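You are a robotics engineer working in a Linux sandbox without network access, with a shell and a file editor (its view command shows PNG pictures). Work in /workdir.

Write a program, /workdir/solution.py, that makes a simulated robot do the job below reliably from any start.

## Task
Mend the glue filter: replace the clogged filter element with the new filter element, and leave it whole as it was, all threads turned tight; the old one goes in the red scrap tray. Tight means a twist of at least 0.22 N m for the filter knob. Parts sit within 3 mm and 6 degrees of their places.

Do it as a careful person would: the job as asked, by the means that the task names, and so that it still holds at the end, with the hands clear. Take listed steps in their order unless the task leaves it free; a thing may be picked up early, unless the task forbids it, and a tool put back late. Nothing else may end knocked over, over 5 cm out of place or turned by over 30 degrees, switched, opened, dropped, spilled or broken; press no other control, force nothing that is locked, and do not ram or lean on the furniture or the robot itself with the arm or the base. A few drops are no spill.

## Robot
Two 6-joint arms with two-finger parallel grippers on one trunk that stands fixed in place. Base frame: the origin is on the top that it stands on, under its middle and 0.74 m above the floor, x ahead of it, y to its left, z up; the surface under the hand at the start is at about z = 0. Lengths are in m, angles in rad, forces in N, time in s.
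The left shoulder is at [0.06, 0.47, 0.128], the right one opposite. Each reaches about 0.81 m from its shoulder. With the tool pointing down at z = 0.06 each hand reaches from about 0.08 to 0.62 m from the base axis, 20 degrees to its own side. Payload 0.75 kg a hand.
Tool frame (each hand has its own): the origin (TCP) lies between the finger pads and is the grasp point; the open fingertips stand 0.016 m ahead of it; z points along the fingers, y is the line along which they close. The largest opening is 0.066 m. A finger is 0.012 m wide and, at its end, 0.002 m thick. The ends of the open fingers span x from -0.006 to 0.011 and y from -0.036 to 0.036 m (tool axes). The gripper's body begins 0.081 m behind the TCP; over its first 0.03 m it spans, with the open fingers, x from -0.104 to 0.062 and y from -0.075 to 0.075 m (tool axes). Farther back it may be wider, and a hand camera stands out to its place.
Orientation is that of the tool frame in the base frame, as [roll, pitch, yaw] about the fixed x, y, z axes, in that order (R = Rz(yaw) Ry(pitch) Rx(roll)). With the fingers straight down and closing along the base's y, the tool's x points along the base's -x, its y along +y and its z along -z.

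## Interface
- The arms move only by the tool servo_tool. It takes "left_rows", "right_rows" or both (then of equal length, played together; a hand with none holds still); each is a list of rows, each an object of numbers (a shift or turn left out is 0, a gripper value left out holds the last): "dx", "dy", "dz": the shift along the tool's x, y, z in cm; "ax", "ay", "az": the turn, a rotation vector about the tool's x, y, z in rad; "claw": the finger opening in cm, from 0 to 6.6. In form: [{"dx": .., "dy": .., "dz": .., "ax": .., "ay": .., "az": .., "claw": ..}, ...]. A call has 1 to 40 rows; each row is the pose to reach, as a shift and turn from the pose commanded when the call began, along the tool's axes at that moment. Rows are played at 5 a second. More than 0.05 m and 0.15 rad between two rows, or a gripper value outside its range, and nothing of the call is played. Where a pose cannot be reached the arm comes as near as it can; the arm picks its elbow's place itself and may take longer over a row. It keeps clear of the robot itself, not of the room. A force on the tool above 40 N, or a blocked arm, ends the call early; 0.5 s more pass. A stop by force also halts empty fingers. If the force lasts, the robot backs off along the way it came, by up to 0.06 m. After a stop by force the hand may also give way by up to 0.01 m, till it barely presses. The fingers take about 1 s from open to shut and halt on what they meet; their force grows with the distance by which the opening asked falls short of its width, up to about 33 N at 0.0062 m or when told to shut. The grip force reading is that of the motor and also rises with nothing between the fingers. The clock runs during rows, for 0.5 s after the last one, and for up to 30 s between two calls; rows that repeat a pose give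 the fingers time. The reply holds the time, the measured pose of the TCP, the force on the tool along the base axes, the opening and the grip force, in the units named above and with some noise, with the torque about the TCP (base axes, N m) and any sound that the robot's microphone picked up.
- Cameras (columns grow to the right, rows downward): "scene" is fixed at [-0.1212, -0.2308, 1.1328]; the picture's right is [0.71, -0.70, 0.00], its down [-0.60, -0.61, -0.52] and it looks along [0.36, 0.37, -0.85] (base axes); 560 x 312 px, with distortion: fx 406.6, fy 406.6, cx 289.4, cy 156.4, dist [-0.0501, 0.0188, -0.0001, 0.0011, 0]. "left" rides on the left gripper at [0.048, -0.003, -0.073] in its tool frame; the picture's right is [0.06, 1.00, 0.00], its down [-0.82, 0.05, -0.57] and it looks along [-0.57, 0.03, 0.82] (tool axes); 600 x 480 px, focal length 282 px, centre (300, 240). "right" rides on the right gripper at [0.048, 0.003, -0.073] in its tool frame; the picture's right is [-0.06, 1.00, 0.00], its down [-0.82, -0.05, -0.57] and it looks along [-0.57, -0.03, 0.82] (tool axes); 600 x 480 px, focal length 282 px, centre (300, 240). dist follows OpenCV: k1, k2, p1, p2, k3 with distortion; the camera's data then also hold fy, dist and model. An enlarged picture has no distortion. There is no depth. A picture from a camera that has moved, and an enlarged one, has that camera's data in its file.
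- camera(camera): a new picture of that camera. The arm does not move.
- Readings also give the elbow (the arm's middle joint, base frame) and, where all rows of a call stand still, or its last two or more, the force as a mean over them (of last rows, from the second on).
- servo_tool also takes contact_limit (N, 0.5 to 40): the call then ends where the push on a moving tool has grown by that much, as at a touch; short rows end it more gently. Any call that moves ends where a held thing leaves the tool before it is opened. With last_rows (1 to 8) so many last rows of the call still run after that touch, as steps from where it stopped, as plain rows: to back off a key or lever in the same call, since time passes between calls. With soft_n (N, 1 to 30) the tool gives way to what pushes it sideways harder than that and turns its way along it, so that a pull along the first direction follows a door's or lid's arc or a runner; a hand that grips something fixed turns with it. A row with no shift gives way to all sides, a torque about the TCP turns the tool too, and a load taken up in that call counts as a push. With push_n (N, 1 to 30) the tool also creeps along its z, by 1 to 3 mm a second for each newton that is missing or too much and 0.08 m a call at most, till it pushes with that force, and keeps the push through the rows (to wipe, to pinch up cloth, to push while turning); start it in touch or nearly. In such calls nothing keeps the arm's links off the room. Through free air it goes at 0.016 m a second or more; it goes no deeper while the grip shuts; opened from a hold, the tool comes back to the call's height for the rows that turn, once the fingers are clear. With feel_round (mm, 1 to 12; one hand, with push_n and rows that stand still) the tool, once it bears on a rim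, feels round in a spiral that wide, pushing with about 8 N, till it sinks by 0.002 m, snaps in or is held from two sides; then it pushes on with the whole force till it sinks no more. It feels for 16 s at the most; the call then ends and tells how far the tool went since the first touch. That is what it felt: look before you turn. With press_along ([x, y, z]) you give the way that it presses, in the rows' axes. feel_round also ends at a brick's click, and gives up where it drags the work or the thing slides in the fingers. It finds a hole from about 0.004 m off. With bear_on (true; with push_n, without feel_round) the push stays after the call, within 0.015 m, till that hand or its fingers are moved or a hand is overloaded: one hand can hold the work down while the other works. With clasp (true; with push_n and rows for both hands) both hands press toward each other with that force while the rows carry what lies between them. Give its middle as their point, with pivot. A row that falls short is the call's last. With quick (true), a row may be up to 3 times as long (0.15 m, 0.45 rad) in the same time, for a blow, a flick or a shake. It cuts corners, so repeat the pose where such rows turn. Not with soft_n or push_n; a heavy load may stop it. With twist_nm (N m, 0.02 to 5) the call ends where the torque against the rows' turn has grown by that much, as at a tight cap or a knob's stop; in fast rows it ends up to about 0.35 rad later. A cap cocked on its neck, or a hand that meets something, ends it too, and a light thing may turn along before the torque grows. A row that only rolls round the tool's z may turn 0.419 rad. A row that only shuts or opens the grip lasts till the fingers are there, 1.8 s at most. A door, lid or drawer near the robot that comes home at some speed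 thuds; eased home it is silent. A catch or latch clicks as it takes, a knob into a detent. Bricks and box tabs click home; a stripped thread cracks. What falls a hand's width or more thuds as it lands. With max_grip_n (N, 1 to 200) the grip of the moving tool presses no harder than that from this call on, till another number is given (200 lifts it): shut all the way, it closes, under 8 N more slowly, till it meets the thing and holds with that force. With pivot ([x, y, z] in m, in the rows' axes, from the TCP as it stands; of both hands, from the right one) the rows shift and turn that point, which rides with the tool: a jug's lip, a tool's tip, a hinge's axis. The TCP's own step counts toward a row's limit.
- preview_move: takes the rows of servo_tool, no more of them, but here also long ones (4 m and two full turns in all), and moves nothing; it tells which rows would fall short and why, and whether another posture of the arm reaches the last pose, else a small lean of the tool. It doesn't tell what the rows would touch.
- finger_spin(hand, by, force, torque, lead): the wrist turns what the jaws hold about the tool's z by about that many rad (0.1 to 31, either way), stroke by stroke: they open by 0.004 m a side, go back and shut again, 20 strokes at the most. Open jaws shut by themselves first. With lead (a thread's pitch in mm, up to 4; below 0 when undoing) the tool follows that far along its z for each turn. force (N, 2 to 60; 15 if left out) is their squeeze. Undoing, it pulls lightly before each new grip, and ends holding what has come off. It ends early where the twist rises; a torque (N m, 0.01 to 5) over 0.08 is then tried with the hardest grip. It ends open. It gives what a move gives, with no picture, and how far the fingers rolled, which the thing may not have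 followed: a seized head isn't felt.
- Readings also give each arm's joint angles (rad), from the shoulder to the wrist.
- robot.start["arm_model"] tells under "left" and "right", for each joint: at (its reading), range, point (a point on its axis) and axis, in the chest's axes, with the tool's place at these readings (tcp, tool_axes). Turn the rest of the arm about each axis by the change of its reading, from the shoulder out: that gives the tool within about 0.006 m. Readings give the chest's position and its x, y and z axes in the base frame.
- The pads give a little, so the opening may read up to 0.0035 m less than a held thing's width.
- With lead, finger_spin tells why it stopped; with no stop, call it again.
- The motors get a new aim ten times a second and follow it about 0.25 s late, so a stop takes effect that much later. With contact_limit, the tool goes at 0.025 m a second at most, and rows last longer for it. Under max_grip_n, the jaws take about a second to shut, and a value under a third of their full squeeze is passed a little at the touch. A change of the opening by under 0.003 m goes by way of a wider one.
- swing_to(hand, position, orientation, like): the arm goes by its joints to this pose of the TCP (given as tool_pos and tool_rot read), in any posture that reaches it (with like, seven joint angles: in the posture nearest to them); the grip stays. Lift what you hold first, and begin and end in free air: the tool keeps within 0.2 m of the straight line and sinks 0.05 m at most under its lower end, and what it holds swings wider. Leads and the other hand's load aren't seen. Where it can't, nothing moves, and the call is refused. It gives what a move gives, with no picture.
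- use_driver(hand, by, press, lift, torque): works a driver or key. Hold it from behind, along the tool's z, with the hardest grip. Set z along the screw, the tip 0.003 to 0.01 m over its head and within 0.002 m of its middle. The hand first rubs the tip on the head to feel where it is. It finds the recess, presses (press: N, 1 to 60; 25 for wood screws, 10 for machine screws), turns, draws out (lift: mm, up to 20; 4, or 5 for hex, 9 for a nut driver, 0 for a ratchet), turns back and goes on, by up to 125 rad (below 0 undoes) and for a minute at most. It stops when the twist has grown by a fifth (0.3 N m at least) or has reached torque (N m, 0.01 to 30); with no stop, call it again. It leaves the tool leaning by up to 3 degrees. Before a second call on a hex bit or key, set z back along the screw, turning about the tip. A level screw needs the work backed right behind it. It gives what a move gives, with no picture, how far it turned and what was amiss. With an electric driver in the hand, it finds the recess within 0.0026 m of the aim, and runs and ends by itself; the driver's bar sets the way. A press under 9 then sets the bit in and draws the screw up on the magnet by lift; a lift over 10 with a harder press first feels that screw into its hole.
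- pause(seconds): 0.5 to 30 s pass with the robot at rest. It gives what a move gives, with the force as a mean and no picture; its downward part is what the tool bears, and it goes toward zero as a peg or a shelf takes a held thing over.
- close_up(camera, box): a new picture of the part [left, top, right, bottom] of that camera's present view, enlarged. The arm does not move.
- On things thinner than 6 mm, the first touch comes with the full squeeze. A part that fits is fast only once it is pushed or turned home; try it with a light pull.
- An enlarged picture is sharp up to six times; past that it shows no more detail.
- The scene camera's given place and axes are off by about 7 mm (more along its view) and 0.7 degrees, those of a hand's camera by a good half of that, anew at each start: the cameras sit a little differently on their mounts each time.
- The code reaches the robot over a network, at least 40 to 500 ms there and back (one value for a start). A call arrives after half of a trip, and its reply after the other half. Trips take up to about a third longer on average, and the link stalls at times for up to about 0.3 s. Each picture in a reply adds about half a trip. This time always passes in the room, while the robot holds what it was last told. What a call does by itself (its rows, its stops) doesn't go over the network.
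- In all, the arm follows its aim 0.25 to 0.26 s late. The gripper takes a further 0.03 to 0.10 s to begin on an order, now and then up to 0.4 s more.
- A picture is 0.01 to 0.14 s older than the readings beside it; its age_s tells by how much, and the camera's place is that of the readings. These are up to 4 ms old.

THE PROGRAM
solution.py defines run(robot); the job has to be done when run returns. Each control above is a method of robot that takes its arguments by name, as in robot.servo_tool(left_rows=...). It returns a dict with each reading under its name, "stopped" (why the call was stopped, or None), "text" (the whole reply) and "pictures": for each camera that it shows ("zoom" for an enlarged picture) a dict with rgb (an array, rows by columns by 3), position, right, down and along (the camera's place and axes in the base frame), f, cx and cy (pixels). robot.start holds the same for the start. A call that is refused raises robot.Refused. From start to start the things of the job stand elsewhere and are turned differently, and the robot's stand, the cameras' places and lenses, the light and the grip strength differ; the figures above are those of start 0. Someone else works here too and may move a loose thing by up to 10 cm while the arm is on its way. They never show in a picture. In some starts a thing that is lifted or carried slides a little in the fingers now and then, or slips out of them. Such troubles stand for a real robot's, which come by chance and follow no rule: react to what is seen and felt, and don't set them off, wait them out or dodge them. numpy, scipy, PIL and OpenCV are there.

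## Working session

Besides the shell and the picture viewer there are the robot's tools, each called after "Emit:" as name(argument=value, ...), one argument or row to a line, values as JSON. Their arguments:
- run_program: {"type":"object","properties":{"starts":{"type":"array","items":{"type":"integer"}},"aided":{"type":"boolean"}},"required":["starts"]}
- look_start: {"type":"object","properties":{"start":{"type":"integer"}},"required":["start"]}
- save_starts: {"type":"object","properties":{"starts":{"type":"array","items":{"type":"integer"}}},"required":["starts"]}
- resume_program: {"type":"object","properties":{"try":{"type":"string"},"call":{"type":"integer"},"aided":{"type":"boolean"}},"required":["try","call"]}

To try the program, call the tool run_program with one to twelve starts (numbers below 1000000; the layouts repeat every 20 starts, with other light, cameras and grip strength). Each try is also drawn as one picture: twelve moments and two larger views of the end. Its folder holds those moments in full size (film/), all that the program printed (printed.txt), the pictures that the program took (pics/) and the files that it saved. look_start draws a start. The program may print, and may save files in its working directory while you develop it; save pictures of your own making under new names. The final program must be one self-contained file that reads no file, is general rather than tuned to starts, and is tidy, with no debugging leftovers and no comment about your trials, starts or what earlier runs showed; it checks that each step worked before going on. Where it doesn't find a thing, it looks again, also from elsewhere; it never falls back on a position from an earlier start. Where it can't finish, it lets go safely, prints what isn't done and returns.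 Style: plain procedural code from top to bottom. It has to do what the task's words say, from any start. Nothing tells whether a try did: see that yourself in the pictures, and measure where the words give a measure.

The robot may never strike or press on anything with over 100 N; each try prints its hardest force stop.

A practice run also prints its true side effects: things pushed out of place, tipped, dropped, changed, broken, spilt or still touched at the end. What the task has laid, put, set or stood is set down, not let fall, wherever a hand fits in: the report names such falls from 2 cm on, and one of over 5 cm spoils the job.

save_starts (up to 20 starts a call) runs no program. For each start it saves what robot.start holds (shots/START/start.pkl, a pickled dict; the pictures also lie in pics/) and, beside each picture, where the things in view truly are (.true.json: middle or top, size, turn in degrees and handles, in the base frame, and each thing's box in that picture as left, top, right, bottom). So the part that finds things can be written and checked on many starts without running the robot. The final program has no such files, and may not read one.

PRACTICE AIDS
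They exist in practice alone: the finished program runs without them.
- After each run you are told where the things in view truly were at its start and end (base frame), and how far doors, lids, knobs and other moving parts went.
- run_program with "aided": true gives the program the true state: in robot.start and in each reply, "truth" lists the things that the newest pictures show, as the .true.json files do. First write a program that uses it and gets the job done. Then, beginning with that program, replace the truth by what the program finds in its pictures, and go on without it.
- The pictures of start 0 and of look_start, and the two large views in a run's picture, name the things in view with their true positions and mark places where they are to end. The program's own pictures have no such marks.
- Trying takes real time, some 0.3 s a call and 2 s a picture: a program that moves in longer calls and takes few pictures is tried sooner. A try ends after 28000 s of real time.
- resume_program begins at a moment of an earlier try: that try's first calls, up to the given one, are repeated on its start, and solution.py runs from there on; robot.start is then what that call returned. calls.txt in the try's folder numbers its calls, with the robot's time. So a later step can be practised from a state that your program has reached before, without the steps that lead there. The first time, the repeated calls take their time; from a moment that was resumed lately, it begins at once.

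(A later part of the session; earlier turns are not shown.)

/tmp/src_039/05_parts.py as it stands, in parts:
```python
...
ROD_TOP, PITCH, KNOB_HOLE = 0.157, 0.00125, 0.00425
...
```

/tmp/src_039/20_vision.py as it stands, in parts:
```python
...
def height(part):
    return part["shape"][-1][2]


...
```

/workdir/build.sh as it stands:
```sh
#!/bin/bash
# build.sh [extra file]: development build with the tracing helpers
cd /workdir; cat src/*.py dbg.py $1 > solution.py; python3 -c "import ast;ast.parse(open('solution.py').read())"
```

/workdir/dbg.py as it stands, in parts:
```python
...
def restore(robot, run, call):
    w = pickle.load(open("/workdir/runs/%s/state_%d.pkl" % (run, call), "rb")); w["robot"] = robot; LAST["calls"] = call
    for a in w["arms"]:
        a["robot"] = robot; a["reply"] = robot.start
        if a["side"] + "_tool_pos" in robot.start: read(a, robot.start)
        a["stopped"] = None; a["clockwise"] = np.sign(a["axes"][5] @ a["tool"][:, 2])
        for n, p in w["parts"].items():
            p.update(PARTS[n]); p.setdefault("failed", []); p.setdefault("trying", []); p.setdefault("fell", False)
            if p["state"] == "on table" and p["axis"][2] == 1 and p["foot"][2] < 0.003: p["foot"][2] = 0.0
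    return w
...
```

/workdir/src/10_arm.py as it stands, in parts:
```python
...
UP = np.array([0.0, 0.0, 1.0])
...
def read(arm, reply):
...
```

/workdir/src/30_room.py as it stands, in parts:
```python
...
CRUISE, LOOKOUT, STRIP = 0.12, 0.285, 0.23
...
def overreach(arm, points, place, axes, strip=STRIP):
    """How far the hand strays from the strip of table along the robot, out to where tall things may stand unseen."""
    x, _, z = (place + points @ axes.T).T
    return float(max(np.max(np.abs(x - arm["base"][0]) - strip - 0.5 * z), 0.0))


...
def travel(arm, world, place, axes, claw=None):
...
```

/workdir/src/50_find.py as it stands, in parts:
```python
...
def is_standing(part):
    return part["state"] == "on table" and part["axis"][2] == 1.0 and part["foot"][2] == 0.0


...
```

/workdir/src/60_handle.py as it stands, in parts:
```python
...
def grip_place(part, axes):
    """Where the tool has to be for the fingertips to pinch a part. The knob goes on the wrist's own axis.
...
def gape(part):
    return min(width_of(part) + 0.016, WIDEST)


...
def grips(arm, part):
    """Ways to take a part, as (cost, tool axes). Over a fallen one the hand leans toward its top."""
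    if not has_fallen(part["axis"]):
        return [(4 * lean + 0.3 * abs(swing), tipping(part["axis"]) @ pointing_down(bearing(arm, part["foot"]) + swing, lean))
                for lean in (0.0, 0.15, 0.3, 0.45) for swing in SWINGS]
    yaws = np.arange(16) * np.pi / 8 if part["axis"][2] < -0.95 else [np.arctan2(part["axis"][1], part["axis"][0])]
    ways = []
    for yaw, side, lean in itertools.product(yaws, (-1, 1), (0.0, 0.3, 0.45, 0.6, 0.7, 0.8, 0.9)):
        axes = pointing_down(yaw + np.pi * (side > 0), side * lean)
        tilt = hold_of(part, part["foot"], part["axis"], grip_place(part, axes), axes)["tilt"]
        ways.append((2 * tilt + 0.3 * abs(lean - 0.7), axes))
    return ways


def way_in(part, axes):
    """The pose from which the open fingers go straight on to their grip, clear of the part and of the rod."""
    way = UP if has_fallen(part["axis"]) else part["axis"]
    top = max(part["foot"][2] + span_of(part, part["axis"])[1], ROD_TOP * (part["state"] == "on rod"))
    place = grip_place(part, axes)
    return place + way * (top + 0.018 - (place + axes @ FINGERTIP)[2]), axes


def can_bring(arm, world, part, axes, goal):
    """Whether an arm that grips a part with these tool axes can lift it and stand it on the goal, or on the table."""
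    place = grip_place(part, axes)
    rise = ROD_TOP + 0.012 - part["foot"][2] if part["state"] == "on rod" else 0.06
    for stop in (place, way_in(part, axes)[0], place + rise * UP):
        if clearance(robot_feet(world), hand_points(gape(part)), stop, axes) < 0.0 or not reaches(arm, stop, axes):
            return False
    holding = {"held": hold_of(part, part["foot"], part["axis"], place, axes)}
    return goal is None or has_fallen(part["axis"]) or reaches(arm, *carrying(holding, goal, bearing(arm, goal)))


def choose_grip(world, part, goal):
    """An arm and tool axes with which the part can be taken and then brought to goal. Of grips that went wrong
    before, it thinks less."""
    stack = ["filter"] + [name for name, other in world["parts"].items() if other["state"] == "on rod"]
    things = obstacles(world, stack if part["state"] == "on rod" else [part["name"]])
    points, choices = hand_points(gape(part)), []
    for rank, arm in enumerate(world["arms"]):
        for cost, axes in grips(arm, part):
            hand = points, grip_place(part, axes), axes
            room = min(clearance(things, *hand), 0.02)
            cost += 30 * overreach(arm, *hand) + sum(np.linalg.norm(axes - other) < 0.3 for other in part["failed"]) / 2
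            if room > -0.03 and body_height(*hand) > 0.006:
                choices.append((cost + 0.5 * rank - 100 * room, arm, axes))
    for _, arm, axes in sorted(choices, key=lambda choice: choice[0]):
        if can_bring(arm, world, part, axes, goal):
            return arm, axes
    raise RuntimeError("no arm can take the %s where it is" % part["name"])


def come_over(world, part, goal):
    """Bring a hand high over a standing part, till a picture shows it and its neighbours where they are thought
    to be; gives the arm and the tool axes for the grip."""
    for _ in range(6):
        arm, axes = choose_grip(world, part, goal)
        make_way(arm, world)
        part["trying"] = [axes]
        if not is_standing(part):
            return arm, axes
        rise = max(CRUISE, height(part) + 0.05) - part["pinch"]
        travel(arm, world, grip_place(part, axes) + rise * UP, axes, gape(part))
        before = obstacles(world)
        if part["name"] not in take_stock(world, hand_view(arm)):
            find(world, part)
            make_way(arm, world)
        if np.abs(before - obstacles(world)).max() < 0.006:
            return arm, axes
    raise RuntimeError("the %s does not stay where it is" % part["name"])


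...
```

```bash
cd /workdir && python3 - <<'EOF'
def sub(f, a, b, n=1):
    s=open('src/'+f).read(); assert s.count(a)>=1, (f,a); open('src/'+f,'w').write(s.replace(a,b) if n==0 else s.replace(a,b,n))
sub('60_handle.py','''def can_bring(arm''','''def headroom(part):
    """How far above its grip the hand has to get: to lift a part off the rod, or to look down on one that stands."""
    if part["state"] == "on rod":
        return ROD_TOP + 0.012 - part["foot"][2]
    return max(CRUISE, height(part) + 0.05) - part["pinch"] if is_standing(part) else 0.06


def can_bring(arm''')
sub('60_handle.py','''    rise = ROD_TOP + 0.012 - part["foot"][2] if part["state"] == "on rod" else 0.06
    for stop in (place, way_in(part, axes)[0], place + rise * UP):''','''    for stop in (place, way_in(part, axes)[0], place + headroom(part) * UP):''')
sub('60_handle.py','''        rise = max(CRUISE, height(part) + 0.05) - part["pinch"]
        travel(arm, world, grip_place(part, axes) + rise * UP, axes, gape(part))''','''        travel(arm, world, grip_place(part, axes) + headroom(part) * UP, axes, gape(part))''')
sub('60_handle.py','''part["trying"] = [axes]''','''part["trying"] = [(arm["side"], axes)]''')
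sub('60_handle.py','''            cost += 30 * overreach(arm, *hand) + sum(np.linalg.norm(axes - other) < 0.3 for other in part["failed"]) / 2
''','''            cost += 30 * overreach(arm, *hand)
            cost += sum(0.5 if np.linalg.norm(axes - other) < 0.3 else 0.1
                        for side, other in part["failed"] if side == arm["side"])
''')
s=open('dbg.py').read()
s=s.replace('p.setdefault("failed", []);','p["failed"] = [];')
open('dbg.py','w').write(s)
EOF
(for a in "10 housing 1 30" "5 housing 1 30"; do echo == $a; timeout 280 python3 t_plan2.py $a 2>&1 | grep -v " ok \| tight "; done) > /tmp/o1 & (for a in "15 housing 1 30" ; do echo == $a; timeout 280 python3 t_plan2.py $a 2>&1 | grep -v " ok \| tight "; done;  timeout 280 python3 t_plan2.py 10 "new element" 5 24 | grep -v " ok \| tight ") > /tmp/o2; wait; cat /tmp/o1 /tmp/o2
```

```text
== 10 housing 1 30
4 [-0.08 -0.04  0.03] 175 pole room 22 lean -73 step 0.18 pole -10 over 25 t 2.6 spot [0.22 0.15 0.  ]
11 [ 0.07 -0.08  0.03] 101 choose no arm can take the housing where i room 0 lean 0 step 0.00 pole 1000 over 0 t 0.0 spot [0. 0. 0.]
14 [0.05 0.09 0.03] 249 choose no arm can take the housing where i room 0 lean 0 step 0.00 pole 1000 over 0 t 0.0 spot [0. 0. 0.]
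17 [-0.05  0.11  0.03] 261 choose no arm can take the housing where i room 0 lean 0 step 0.00 pole 1000 over 0 t 0.1 spot [0. 0. 0.]
25 [-0.08  0.02  0.03] 273 choose no arm can take the housing where i room 0 lean 0 step 0.00 pole 1000 over 0 t 0.0 spot [0. 0. 0.]
Counter({'ok': 23, 'choose no arm can take the housing where i': 4, 'tight': 2, 'pole': 1})
== 5 housing 1 30
4 [-0.09  0.08  0.03] 221 pole room 11 lean 73 step 0.11 pole -18 over 0 t 2.3 spot [-0.06  0.25  0.  ]
7 [0.05 0.29 0.03] 29 choose no arm can take the housing where i room 0 lean 0 step 0.00 pole 1000 over 0 t 0.0 spot [0. 0. 0.]
23 [0.01 0.11 0.03] 305 choose no arm can take the housing where i room 0 lean 0 step 0.00 pole 1000 over 0 t 0.0 spot [0. 0. 0.]
Counter({'ok': 23, 'tight': 4, 'choose no arm can take the housing where i': 2, 'pole': 1})
== 15 housing 1 30
3 [0.07 0.03 0.03] 284 choose no arm can take the housing where i room 0 lean 0 step 0.00 pole 1000 over 0 t 0.0 spot [0. 0. 0.]
4 [-0.07 -0.1   0.03] 73 pole room 6 lean 90 step 0.08 pole -1 over 0 t 2.2 spot [ 0.02 -0.14  0.  ]
11 [-0.08  0.09  0.03] 347 choose no arm can take the housing where i room 0 lean 0 step 0.00 pole 1000 over 0 t 0.0 spot [0. 0. 0.]
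25 [-0.07 -0.04  0.03] 273 pole room 8 lean -64 step 0.11 pole -1 over 0 t 2.1 spot [ 0.21 -0.31  0.  ]
27 [-0.07  0.13  0.03] 277 pole room 4 lean 73 step 0.09 pole -20 over 0 t 1.8 spot [ 0.2  -0.31  0.  ]
Counter({'ok': 21, 'tight': 4, 'pole': 3, 'choose no arm can take the housing where i': 2})
2 [-0.06  0.18  0.02] 235 pole room 32 lean 50 step 0.10 pole -18 over 0 t 3.0 spot [0.1  0.27 0.  ]
13 [ 0.07 -0.08  0.02] 167 choose no arm can take the new element whe room 0 lean 0 step 0.00 pole 1000 over 0 t 0.0 spot [0. 0. 0.]
16 [-0.03 -0.14  0.02] 137 pole room 1 lean 38 step 0.11 pole -21 over 0 t 3.3 spot [0.11 0.26 0.  ]
19 [0.03 0.1  0.02] 199 choose no arm can take the new element whe room 0 lean 0 step 0.00 pole 1000 over 0 t 0.0 spot [0. 0. 0.]
Counter({'ok': 15, 'tight': 5, 'pole': 2, 'choose no arm can take the new element whe': 2})
```

```bash
cd /workdir && sed -i 's/(0.0, 0.3, 0.45, 0.6, 0.7, 0.8, 0.9)):/(-0.8, -0.4, 0.0, 0.3, 0.45, 0.6, 0.7, 0.8, 0.9)):/' src/60_handle.py && sed -i 's/Over a fallen one the hand leans toward its top\./Over a fallen one the hand best leans toward its top./' src/60_handle.py
(for a in "10 housing 1 30" "5 housing 1 30"; do echo == $a; timeout 280 python3 t_plan2.py $a 2>&1 | grep -v " ok "; done) > /tmp/o1 & (for a in "15 housing 1 30" ; do echo == $a; timeout 280 python3 t_plan2.py $a 2>&1 | grep -v " ok "; done;  timeout 280 python3 t_plan2.py 10 "new element" 5 24 | grep -v " ok ") > /tmp/o2; wait; cat /tmp/o1 /tmp/o2
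```

```text
== 10 housing 1 30
4 [-0.08 -0.04  0.03] 175 pole room 22 lean -73 step 0.18 pole -10 over 25 t 3.0 spot [0.22 0.15 0.  ]
9 [ 0.2  -0.21  0.03] 183 tight room -9 lean -50 step 0.10 pole 119 over 0 t 3.8 spot [ 0.21 -0.27  0.  ]
11 [ 0.07 -0.08  0.03] 101 tight room 0 lean 113 step 0.13 pole 24 over 0 t 3.5 spot [ 0.02 -0.27  0.  ]
14 [0.05 0.09 0.03] 249 tight room 3 lean -113 step 0.11 pole 11 over 0 t 3.2 spot [0.01 0.27 0.  ]
15 [0.03 0.08 0.03] 2 tight room -8 lean -73 step 0.13 pole 16 over 0 t 3.0 spot [0.22 0.15 0.  ]
25 [-0.08  0.02  0.03] 273 choose no arm can take the housing where i room 0 lean 0 step 0.00 pole 1000 over 0 t 0.0 spot [0. 0. 0.]
Counter({'ok': 24, 'tight': 4, 'pole': 1, 'choose no arm can take the housing where i': 1})
== 5 housing 1 30
4 [-0.09  0.08  0.03] 221 pole room 11 lean 73 step 0.11 pole -18 over 0 t 3.3 spot [-0.06  0.25  0.  ]
10 [ 0.05 -0.11  0.03] 299 tight room 2 lean -90 step 0.24 pole 44 over 0 t 3.9 spot [ 0.2  -0.06  0.  ]
14 [0.09 0.16 0.03] 196 tight room -4 lean -50 step 0.20 pole 26 over 0 t 2.8 spot [-0.06  0.22  0.  ]
15 [ 0.11 -0.11  0.03] 26 tight room -3 lean 50 step 0.09 pole 25 over 0 t 2.9 spot [-0.06  0.25  0.  ]
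16 [0.02 0.11 0.03] 251 tight room -7 lean 90 step 0.10 pole 4 over 0 t 3.3 spot [-0.04  0.15  0.  ]
Counter({'ok': 25, 'tight': 4, 'pole': 1})
== 15 housing 1 30
3 [0.07 0.03 0.03] 284 choose no arm can take the housing where i room 0 lean 0 step 0.00 pole 1000 over 0 t 0.1 spot [0. 0. 0.]
8 [ 0.24 -0.15  0.03] 213 tight room 3 lean -50 step 0.15 pole 72 over 0 t 2.0 spot [ 0.21 -0.31  0.  ]
11 [-0.08  0.09  0.03] 347 pole room 22 lean 113 step 0.09 pole -3 over 6 t 2.6 spot [0.04 0.25 0.  ]
18 [ 0.29 -0.04  0.03] 196 tight room -1 lean 73 step 0.09 pole 95 over 41 t 2.5 spot [ 0.2  -0.31  0.  ]
20 [ 0.08 -0.27  0.03] 93 tight room 0 lean -73 step 0.13 pole 75 over 0 t 2.4 spot [ 0.21 -0.18  0.  ]
25 [-0.07 -0.04  0.03] 273 pole room 8 lean -64 step 0.11 pole -1 over 0 t 2.6 spot [ 0.21 -0.31  0.  ]
27 [-0.07  0.13  0.03] 277 pole room 4 lean 73 step 0.09 pole -20 over 0 t 2.3 spot [ 0.2  -0.31  0.  ]
28 [0.18 0.13 0.03] 106 tight room -3 lean 64 step 0.10 pole 30 over 0 t 3.7 spot [0.13 0.28 0.  ]
Counter({'ok': 22, 'tight': 4, 'pole': 3, 'choose no arm can take the housing where i': 1})
1 [0.24 0.02 0.02] 138 tight room -20 lean 50 step 0.14 pole 88 over 0 t 3.9 spot [0.1  0.27 0.  ]
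2 [-0.06  0.18  0.02] 235 pole room 32 lean 50 step 0.10 pole -18 over 0 t 4.2 spot [0.1  0.27 0.  ]
3 [ 0.25 -0.06  0.02] 177 tight room -21 lean 50 step 0.10 pole 47 over 0 t 3.2 spot [0.1  0.27 0.  ]
4 [0.07 0.02 0.02] 314 tight room -19 lean -56 step 0.23 pole 22 over 0 t 3.1 spot [0.08 0.14 0.  ]
8 [ 0.19 -0.13  0.02] 85 tight room -1 lean 64 step 0.12 pole 83 over 0 t 3.3 spot [0.1  0.27 0.  ]
11 [0.16 0.22 0.02] 342 tight room -16 lean 50 step 0.11 pole 95 over 0 t 3.5 spot [0.1  0.27 0.  ]
16 [-0.03 -0.14  0.02] 137 pole room 1 lean 38 step 0.11 pole -21 over 0 t 4.0 spot [0.11 0.26 0.  ]
Counter({'ok': 17, 'tight': 5, 'pole': 2})
```

```bash
cd /workdir && ./build.sh e7.py
```

```text
(no output)
```

Emit:
run_program(
  starts=[134,137,138,139,140,141,142,149],
  aided=true,
)

```text
start 134: the program ran to its end; ended at 2136 s after 682 calls; force stops 0; side effects: ft knob on the floor; picture: runs/041_start134/film.png
truly, at the start (base frame, m): new filter element middle [0.291, 0.023, 0.03], turned 38.0 degrees; filter housing middle [0.148, 0.02, 0.087], turned -90.0 degrees; filter knob middle [0.148, 0.02, 0.155], turned -90.0 degrees; red scrap tray top [0.248, 0.3, 0.004], turned -90.0 degrees; red scrap tray middle [0.248, 0.3, 0.018], turned -90.0 degrees; leaflet middle [0.486, 0.009, 0.133], turned -95.0 degrees
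truly, at the end (base frame, m): new filter element middle [0.291, 0.023, 0.03], turned 38.0 degrees; filter housing middle [0.148, 0.02, 0.087], turned -90.0 degrees; fibre washer middle [0.148, 0.02, 0.141], turned -89.0 degrees; filter knob middle [-0.357, 0.085, -0.728], turned -84.0 degrees; red scrap tray top [0.248, 0.3, 0.004], turned -90.0 degrees; red scrap tray middle [0.248, 0.3, 0.018], turned -90.0 degrees
#112 The test drops the knob from [0.131 0.045 0.172]
#113    ! left 286.6 None ['heard: thud']
#114    ! left 288.7 None ['heard: thud']
#114 Trouble: the knob has left the fingers
#212 Trouble: the knob is nowhere to be seen
#307 Trouble: the knob is nowhere to be seen
#408 Trouble: the knob is nowhere to be seen
#504 Trouble: the knob is nowhere to be seen
#590 Trouble: the knob is nowhere to be seen
#681 Trouble: the knob is nowhere to be seen
#681 Stopped, as it went wrong too often with the knob. Not done: taking off the knob, taking off the washer, taking off the housing, taking off the disc,

start 137: the program ran to its end; ended at 1273 s after 609 calls; force stops 0; side effects: ft washer on the floor; ft clogged was dropped, not set down; picture: runs/041_start137/film.png
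truly, at the start (base frame, m): new filter element middle [0.09, -0.184, 0.03], turned -88.0 degrees; filter housing middle [0.148, -0.03, 0.087], turned -90.0 degrees; filter knob middle [0.148, -0.03, 0.155], turned -90.0 degrees; red scrap tray top [0.248, 0.25, 0.004], turned -90.0 degrees; leaflet middle [0.393, -0.114, 0.133], turned -99.0 degrees; red scrap tray middle [0.248, 0.25, 0.018], turned -90.0 degrees
truly, at the end (base frame, m): new filter element middle [0.148, -0.03, 0.073], turned -86.0 degrees; filter housing middle [0.149, -0.03, 0.087], turned -108.0 degrees; fibre washer middle [-0.188, -0.29, -0.737], turned -137.0 degrees; filter knob middle [0.118, -0.256, 0.012], turned -175.0 degrees; clogged filter element middle [0.252, 0.223, 0.034], turned -67.0 degrees; red scrap tray top [0.248, 0.25, 0.004], turned -90.0 degrees; red scrap tray middle [0.248, 0.25, 0.018], turned -90.0 degrees; leaflet middle [0.393, -0.114, 0.133], turned -99.0 degrees
#155 The test drops the disc from [ 0.056 -0.259  0.022]
#157 Trouble: the disc has left the fingers
#189 The test drops the old element from [0.286 0.204 0.126]
#191 Trouble: the old element has left the fingers
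#208 The test drops the new element from [ 0.147 -0.074  0.17 ]
#209    ! right 464.9 None ['heard: thud']
#210 Trouble: the new element has left the fingers
#268 The test drops the disc from [ 0.165 -0.037  0.164]
#270 Trouble: the disc has left the fingers
#283 The test drops the housing from [ 0.208 -0.242  0.127]
#284    ! right 611.9 None ['heard: thud']
#285    ! right 613.5 None ['heard: thud']
#285 Trouble: the housing has left the fingers
#368 Trouble: the washer is nowhere to be seen
#408 Trouble: the washer is nowhere to be seen
#448 Trouble: the washer is nowhere to be seen
#488 Trouble: the washer is nowhere to be seen
#528 Trouble: the washer is nowhere to be seen
#568 Trouble: the washer is nowhere to be seen
#608 Trouble: the washer is nowhere to be seen
#608 Stopped, as it went wrong too often with the washer. Not done: putting on the washer, putting on the knob, tightening the knob, a last look into the t

start 138: the program ran to its end; ended at 1392 s after 475 calls; force stops 0; side effects: none; picture: runs/041_start138/film.png
truly, at the start (base frame, m): new filter element middle [0.168, -0.152, 0.03], turned -47.0 degrees; filter housing middle [0.148, 0.02, 0.087], turned -90.0 degrees; filter knob middle [0.148, 0.02, 0.155], turned -90.0 degrees; red scrap tray top [0.248, 0.3, 0.004], turned -90.0 degrees; leaflet middle [0.44, 0.04, 0.133], turned -87.0 degrees; red scrap tray middle [0.248, 0.3, 0.018], turned -90.0 degrees
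truly, at the end (base frame, m): new filter element middle [0.168, -0.152, 0.03], turned -47.0 degrees; element gasket middle [0.045, 0.165, 0.014], turned -153.0 degrees; end disc middle [0.055, 0.178, 0.007], turned -143.0 degrees; filter housing middle [0.251, 0.141, 0.052], turned -94.0 degrees; fibre washer middle [0.095, 0.261, 0.003], turned -92.0 degrees; filter knob middle [0.107, 0.202, 0.012], turned 151.0 degrees; clogged filter element middle [0.148, 0.02, 0.073], turned -90.0 degrees; red scrap tray top [0.248, 0.3, 0.004], turned -90.0 degrees; red scrap tray middle [0.248, 0.3, 0.018], turned -90.0 degrees
#172 The test drops the gasket from [0.1   0.095 0.157]
#173    ! left 409.7 None ['heard: thud']
#174 Trouble: the gasket has left the fingers
#224 Trouble: the gasket is nowhere to be seen
#273 Trouble: the gasket is nowhere to be seen
#323 Trouble: the gasket is nowhere to be seen
#374 Trouble: the gasket is nowhere to be seen
#425 Trouble: the gasket is nowhere to be seen
#474 Trouble: the gasket is nowhere to be seen
#474 Stopped, as it went wrong too often with the gasket. Not done: taking off the gasket, putting the old element in the tray, putting on the new element,

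start 139: the program ran to its end; ended at 1182 s after 506 calls; force stops 0; side effects: none; picture: runs/041_start139/film.png
truly, at the start (base frame, m): new filter element middle [0.287, 0.016, 0.03], turned 85.0 degrees; filter housing middle [0.148, 0.02, 0.087], turned -90.0 degrees; filter knob middle [0.148, 0.02, 0.155], turned -90.0 degrees; red scrap tray top [0.248, 0.3, 0.004], turned -90.0 degrees; red scrap tray middle [0.248, 0.3, 0.018], turned -90.0 degrees; leaflet middle [0.501, 0.083, 0.133], turned -88.0 degrees
truly, at the end (base frame, m): new filter element middle [0.148, 0.02, 0.073], turned 93.0 degrees; element gasket middle [0.092, 0.153, 0.015], turned 59.0 degrees; end disc middle [0.081, 0.161, 0.007], turned -142.0 degrees; filter housing middle [0.246, 0.129, 0.052], turned -72.0 degrees; fibre washer middle [0.062, 0.135, 0.003], turned -130.0 degrees; filter knob middle [0.108, 0.202, 0.012], turned -165.0 degrees; clogged filter element middle [0.247, 0.295, 0.034], turned -125.0 degrees; red scrap tray middle [0.248, 0.3, 0.018], turned -90.0 degrees
#128 The test drops the washer from [0.063 0.134 0.123]
#129    ! left 272.0 None ['heard: thud']
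#130 Trouble: the washer has left the fingers
#145 The test drops the housing from [0.246 0.127 0.068]
#147 Trouble: the housing has left the fingers
#163 The test drops the disc from [0.137 0.072 0.166]
#164    ! left 363.8 None ['heard: thud']
#165 Trouble: the disc has left the fingers
#214 The test drops the old element from [0.2   0.121 0.154]
#215    ! left 476.0 None ['heard: thud']
#216 Trouble: the old element has left the fingers
#275 The test drops the gasket from [0.133 0.084 0.16 ]
#276    ! left 613.3 None ['heard: thud']
#277 Trouble: the gasket has left the fingers
#315 Trouble: the gasket is nowhere to be seen
#353 Trouble: the gasket is nowhere to be seen
#391 Trouble: the gasket is nowhere to be seen
#429 Trouble: the gasket is nowhere to be seen
#467 Trouble: the gasket is nowhere to be seen
#505 Trouble: the gasket is nowhere to be seen
#505 Stopped, as it went wrong too often with the gasket. Not done: putting on the gasket, putting on the disc, putting on the housing, putting on the wash

start 140: the program ran to its end; ended at 1293 s after 592 calls; force stops 0; side effects: ft knob on the floor; picture: runs/041_start140/film.png
truly, at the start (base frame, m): new filter element middle [0.262, 0.026, 0.03], turned -3.0 degrees; filter housing middle [0.148, 0.02, 0.087], turned -90.0 degrees; fibre washer middle [0.148, 0.02, 0.141], turned -90.0 degrees; filter knob middle [0.148, 0.02, 0.155], turned -90.0 degrees; red scrap tray top [0.248, 0.3, 0.004], turned -90.0 degrees; red scrap tray middle [0.248, 0.3, 0.018], turned -90.0 degrees; leaflet middle [0.435, -0.025, 0.133], turned -90.0 degrees
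truly, at the end (base frame, m): new filter element middle [0.262, 0.026, 0.03], turned -3.0 degrees; filter housing middle [0.148, 0.02, 0.087], turned -90.0 degrees; fibre washer middle [0.148, 0.02, 0.141], turned -90.0 degrees; filter knob middle [0.626, -1.148, -0.722], turned -90.0 degrees; red scrap tray top [0.248, 0.3, 0.004], turned -90.0 degrees; red scrap tray middle [0.248, 0.3, 0.018], turned -90.0 degrees
#113 The test drops the knob from [0.127 0.077 0.165]
#114    ! left 234.6 None ['heard: thud, thud']
#115    ! left 236.3 None ['heard: thud, thud']
#115 Trouble: the knob has left the fingers
#206 Trouble: the knob is nowhere to be seen
#281 Trouble: the knob is nowhere to be seen
#361 Trouble: the knob is nowhere to be seen
#437 Trouble: the knob is nowhere to be seen
#512 Trouble: the knob is nowhere to be seen
#591 Trouble: the knob is nowhere to be seen
#591 Stopped, as it went wrong too often with the knob. Not done: taking off the knob, taking off the washer, taking off the housing, taking off the disc,

start 141: the program ran to its end; ended at 1687 s after 658 calls; force stops 0; side effects: ft knob on the floor; picture: runs/041_start141/film.png
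truly, at the start (base frame, m): new filter element middle [0.107, -0.147, 0.03], turned -156.0 degrees; filter housing middle [0.148, 0.02, 0.087], turned -90.0 degrees; filter knob middle [0.148, 0.02, 0.155], turned -90.0 degrees; red scrap tray top [0.248, 0.3, 0.004], turned -90.0 degrees; red scrap tray middle [0.248, 0.3, 0.018], turned -90.0 degrees; leaflet middle [0.433, -0.09, 0.133], turned -75.0 degrees
truly, at the end (base frame, m): new filter element middle [0.107, -0.147, 0.03], turned -156.0 degrees; filter housing middle [0.148, 0.02, 0.087], turned -90.0 degrees; fibre washer middle [0.148, 0.02, 0.141], turned -90.0 degrees; red scrap tray top [0.248, 0.3, 0.004], turned -90.0 degrees; red scrap tray middle [0.248, 0.3, 0.018], turned -90.0 degrees; leaflet middle [0.433, -0.09, 0.133], turned -75.0 degrees
#109 The test drops the knob from [0.132 0.07  0.166]
#110    ! left 222.4 None ['heard: thud, thud, thud']
#111    ! left 224.0 None ['heard: thud']
#111 Trouble: the knob has left the fingers
#202 Trouble: the knob is nowhere to be seen
#297 Trouble: the knob is nowhere to be seen
#385 Trouble: the knob is nowhere to be seen
#479 Trouble: the knob is nowhere to be seen
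#570 Trouble: the knob is nowhere to be seen
#657 Trouble: the knob is nowhere to be seen
#657 Stopped, as it went wrong too often with the knob. Not done: taking off the knob, taking off the washer, taking off the housing, taking off the disc,

start 142: the program ran to its end; ended at 946 s after 436 calls; force stops 0; side effects: none; picture: runs/041_start142/film.png
truly, at the start (base frame, m): new filter element middle [0.262, -0.022, 0.03], turned 98.0 degrees; filter housing middle [0.148, 0.02, 0.087], turned -90.0 degrees; filter knob middle [0.148, 0.02, 0.155], turned -90.0 degrees; red scrap tray top [0.248, 0.3, 0.004], turned -90.0 degrees; red scrap tray middle [0.248, 0.3, 0.018], turned -90.0 degrees
truly, at the end (base frame, m): filter housing middle [0.148, 0.019, 0.087], turned -90.0 degrees; filter knob middle [0.148, 0.02, 0.155], turned 145.0 degrees; clogged filter element middle [0.244, 0.3, 0.034], turned -55.0 degrees; red scrap tray top [0.248, 0.3, 0.004], turned -90.0 degrees; red scrap tray middle [0.248, 0.3, 0.018], turned -90.0 degrees
#156 The test drops the disc from [0.059 0.168 0.021]
#158 Trouble: the disc has left the fingers
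#175 The test drops the gasket from [0.099 0.1   0.158]
#176    ! left 411.9 None ['heard: thud']
#177 Trouble: the gasket has left the fingers
#307 The test drops the washer from [0.142 0.059 0.171]
#308    ! left 693.9 None ['heard: thud']
#309 Trouble: the washer has left the fingers
#435 The filter has its new element and is tight; the old one is in the tray.

start 149: the program ran to its end; ended at 2946 s after 1132 calls; force stops 0; side effects: none; picture: runs/041_start149/film.png
truly, at the start (base frame, m): new filter element middle [0.238, 0.086, 0.03], turned 150.0 degrees; filter housing middle [0.102, 0.03, 0.087], turned 90.0 degrees; filter knob middle [0.102, 0.03, 0.155], turned 90.0 degrees; red scrap tray top [0.002, -0.25, 0.004], turned 90.0 degrees; red scrap tray middle [0.002, -0.25, 0.018], turned 90.0 degrees
truly, at the end (base frame, m): filter housing middle [0.102, 0.031, 0.087], turned 3.0 degrees; fibre washer middle [0.102, 0.03, 0.141], turned 108.0 degrees; filter knob middle [0.102, 0.03, 0.155], turned 112.0 degrees; clogged filter element middle [-0.008, -0.243, 0.034], turned 110.0 degrees; red scrap tray top [0.002, -0.25, 0.004], turned 90.0 degrees
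#171 The test drops the washer from [0.089 0.236 0.121]
#172    ! left 306.7 None ['heard: thud']
#173 Trouble: the washer has left the fingers
#243 The test drops the new element from [0.2   0.071 0.12 ]
#244    ! left 490.3 None ['heard: thud']
#245 Trouble: the new element has left the fingers
#330 Trouble: the new element is nowhere to be seen
#419 Trouble: the new element is nowhere to be seen
#503 Trouble: the new element is nowhere to be seen
#592 Trouble: the new element is nowhere to be seen
#754 Trouble: the new element does not stand up
#890 Trouble: the housing is not where it was
#960 The test drops the knob from [0.087 0.173 0.105]
#961    ! left 2608.0 None ['heard: thud']
#962 Trouble: the knob has left the fingers
#1131 The filter has its new element and is tight; the old one is in the tray.
```

```bash
cd /workdir; sed -n '/The test drops the gasket/,$p' runs/041_start138/log.txt | head -40 | cut -c1-170; echo;  sed -n '/The test drops the gasket/,$p' runs/041_start139/log.txt | head -24 | cut -c1-170; cat t_pic2.py t_near.py
```

```text
The test drops the gasket from [0.1   0.095 0.157]
   ! left 409.7 None ['heard: thud']
Trouble: the gasket has left the fingers
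    guess [ 46. 161.  -1.] [-0.    0.01  1.  ] 0.35 -0.7 0.15
    guess [ 46. 161.   7.] [ 0.   -0.01 -1.  ] 0.38 -0.7 0.15
    guess [ 45. 161.  13.] [0.53 0.52 0.67] 1.0 -0.1 0.08
    guess [ 50. 165.  18.] [-0.53 -0.52 -0.67] 1.0 -0.3 0.08
    guess [ 45. 161.  12.] [0.53 0.52 0.67] 1.0 -0.1 0.08
    guess [ 50. 165.  18.] [-0.53 -0.52 -0.67] 1.0 -0.4 0.08
    guess [ 50. 165.  18.] [-0.53 -0.52 -0.67] 1.0 -0.3 0.08
    guess [ 48. 164.  12.] [-0.38 -0.5   0.77] 1.0 1.6 0.08
    guess [ 50. 164.  28.] [-0.39 -0.51  0.77] 0.99 17.6 0.0
    guess [ 47. 160.  34.] [ 0.39  0.51 -0.77] 1.0 16.9 0.0
    guess [ 51. 165.  32.] [-0.53 -0.52 -0.66] 1.0 13.9 0.0
    guess [ 53. 159. 106.] [-0.08 -0.04  1.  ] 0.27 104.7 0.0
    guess [ 60. 170. 117.] [ 0.27 -0.01  0.96] 0.14 112.8 0.0
    guess [ 65. 161. 114.] [ 0.01 -0.33  0.94] 0.04 108.6 0.0
  see #178 gasket missing foot [ 45.6 161.4   7.4] moved [-0.8 -2.1  3.4] tilt [ 0.1 -0.4] share 0.38 TRUE [0.045, 0.165, 0.014] foot [-0.003, 0.031] tilt 140
    guess [ 46. 157.  -3.] [ 0. -0.  1.] 0.25 -2.7 0.15
    guess [ 46. 157.   5.] [-0.  0. -1.] 0.21 -2.8 0.15
    guess [ 48. 167.  16.] [-0.38 -0.87 -0.32] 1.0 -2.4 0.08
    guess [ 48. 165.  12.] [-0.38 -0.5   0.78] 1.0 1.4 0.08
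    guess [ 45. 160.  14.] [0.38 0.87 0.32] 1.0 -2.1 0.08
    guess [ 45. 161.  18.] [ 0.38  0.5  -0.78] 1.0 1.4 0.08
    guess [ 48. 167.  18.] [-0.38 -0.87 -0.32] 1.0 -0.6 0.08
    guess [ 48. 165.  12.] [-0.38 -0.5   0.78] 1.0 1.4 0.08
    guess [ 48. 169.  25.] [-0.38 -0.5   0.77] 1.0 14.0 0.0
    guess [ 45. 165.  31.] [ 0.38  0.5  -0.77] 1.0 14.0 0.0
    guess [ 48. 170.  26.] [-0.39 -0.5   0.77] 1.0 15.7 0.0
    guess [ 46. 203. 136.] [0.03 0.42 0.91] 0.0 128.7 0.0
    guess [ 45. 203. 127.] [0.17 0.12 0.98] 0.0 123.2 0.0
    guess [ 47. 199. 124.] [-0.23  0.45  0.86] 0.0 115.3 0.0
  see #180 gasket missing foot [ 45.8 157.2  -2.7] moved [ 0.2 -4.2 -6.1] tilt [ 0.1 -0.2] share 0.25 TRUE [0.045, 0.165, 0.014] foot [-0.003, 0.031] tilt 140
    guess [ 48. 164.  -1.] [-0. -0.  1.] 0.23 -0.8 0.15
    guess [ 48. 164.   7.] [ 0.  0. -1.] 0.23 -0.7 0.15
    guess [ 50. 167.  15.] [-0.6  -0.78 -0.18] 1.0 -2.9 0.08
    guess [ 45. 161.  14.] [0.6  0.78 0.18] 1.0 -2.6 0.08
    guess [ 50. 167.  15.] [-0.6  -0.78 -0.18] 1.0 -2.9 0.08
    guess [ 45. 161.  14.] [0.6  0.78 0.18] 1.0 -2.6 0.08
    guess [ 49. 165.  12.] [-0.38 -0.5   0.78] 1.0 1.1 0.08

The test drops the gasket from [0.133 0.084 0.16 ]
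   ! left 613.3 None ['heard: thud']
Trouble: the gasket has left the fingers
    guess [ 91. 153.   2.] [ 0.   -0.01  1.  ] 0.32 1.7 0.15
    guess [ 91. 153.  10.] [-0.    0.01 -1.  ] 0.32 1.6 0.15
    guess [ 95. 151.  19.] [-0.56  0.41 -0.72] 0.82 1.3 0.08
    guess [ 90. 154.  13.] [ 0.56 -0.41  0.72] 0.82 1.3 0.08
    guess [ 90. 154.  13.] [ 0.56 -0.41  0.72] 0.82 1.3 0.08
    guess [ 90. 154.  13.] [ 0.56 -0.41  0.72] 0.82 1.5 0.08
    guess [ 94. 151.  14.] [-0.45  0.35  0.82] 0.8 4.4 0.0
    guess [ 94. 151.  15.] [-0.45  0.36  0.82] 0.8 4.8 0.0
    guess [ 97. 150.  38.] [-0.58  0.41 -0.7 ] 0.61 20.6 0.0
    guess [ 92. 153.  32.] [ 0.58 -0.41  0.7 ] 0.61 20.0 0.0
    guess [ 94. 151.  59.] [ 0.65 -0.03  0.76] 0.0 48.4 0.0
    guess [ 97. 152. 123.] [0.79 0.28 0.55] 0.32 109.2 0.0
    guess [ 97. 152. 117.] [-0.23 -0.03  0.97] 0.27 112.7 0.0
    guess [101. 150. 118.] [-0.14  0.06  0.99] 0.0 115.5 0.0
  see #281 gasket missing foot [ 90.9 153.6   4. ] moved [0. 0. 0.] tilt [0. 0.] share 0.00 TRUE [0.092, 0.153, 0.015] foot [-0.001, 0.031] tilt 135
    guess [ 90. 148.  -3.] [0.01 0.   1.  ] 0.17 -3.0 0.15
    guess [ 90. 148.   5.] [-0.01 -0.   -1.  ] 0.17 -3.0 0.15
    guess [ 94. 150.  14.] [-0.29  0.76  0.59] 1.0 0.7 0.08
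    guess [ 92. 156.  19.] [ 0.29 -0.75 -0.59] 1.0 0.3 0.08
    guess [ 91. 154.  14.] [ 0.57 -0.4   0.72] 1.0 1.8 0.08
    guess [ 92. 156.  19.] [ 0.29 -0.75 -0.59] 1.0 0.5 0.08
from lib import *
import builtins, sys; print=builtins.print
ims=[]
for spec in sys.argv[1:]:
    run,calls=spec.split(':'); d=load(run); arms={s:dict(a) for s,a in d['arms'].items()}
    for p in d['pics']:
        if str(p.get('call')) in calls.split(','):
            v=revive(arms[p['side']],p); im=show(v)
            if 'found' in p and p['found'][2]>0: im=draw(v,dict(PARTS[p['part']],name=p['part']),*p['found'][:2])
            cv2.putText(im,"%s #%s"%(run,p.get('call','')),(5,20),0,0.7,(255,255,0),2); ims.append(im)
mont(ims,'v/a.png',3,0.8); print(len(ims))
# re-run pose_near on saved zoom pictures of a missing part
from lib import *
import builtins, sys, lib; print=builtins.print
run,call=sys.argv[1],int(sys.argv[2]); gain=float(sys.argv[3])
class R0: start={}
d=load(run); w=restore(R0(),run,call); arms={a['side']:a for a in w['arms']}
for a in arms.values(): a['white']=a['white']*(gain if a['side']=='left' else 1)
lib.note=lambda *a: None
for p in d['pics']:
    if p.get('state')=='missing' and (len(sys.argv)<5 or p['call']<int(sys.argv[4])):
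        v=revive(arms[p['side']],p); lib.hand_view=lambda *a: v
        share,foot,axis=pose_near(arms[p['side']],w,w['parts'][p['part']],p['guess'][0])
        print(p['call'],p['side'],round(share,2),np.round(foot*1000),np.round(axis,2),'before',round(p['found'][2],2))
```

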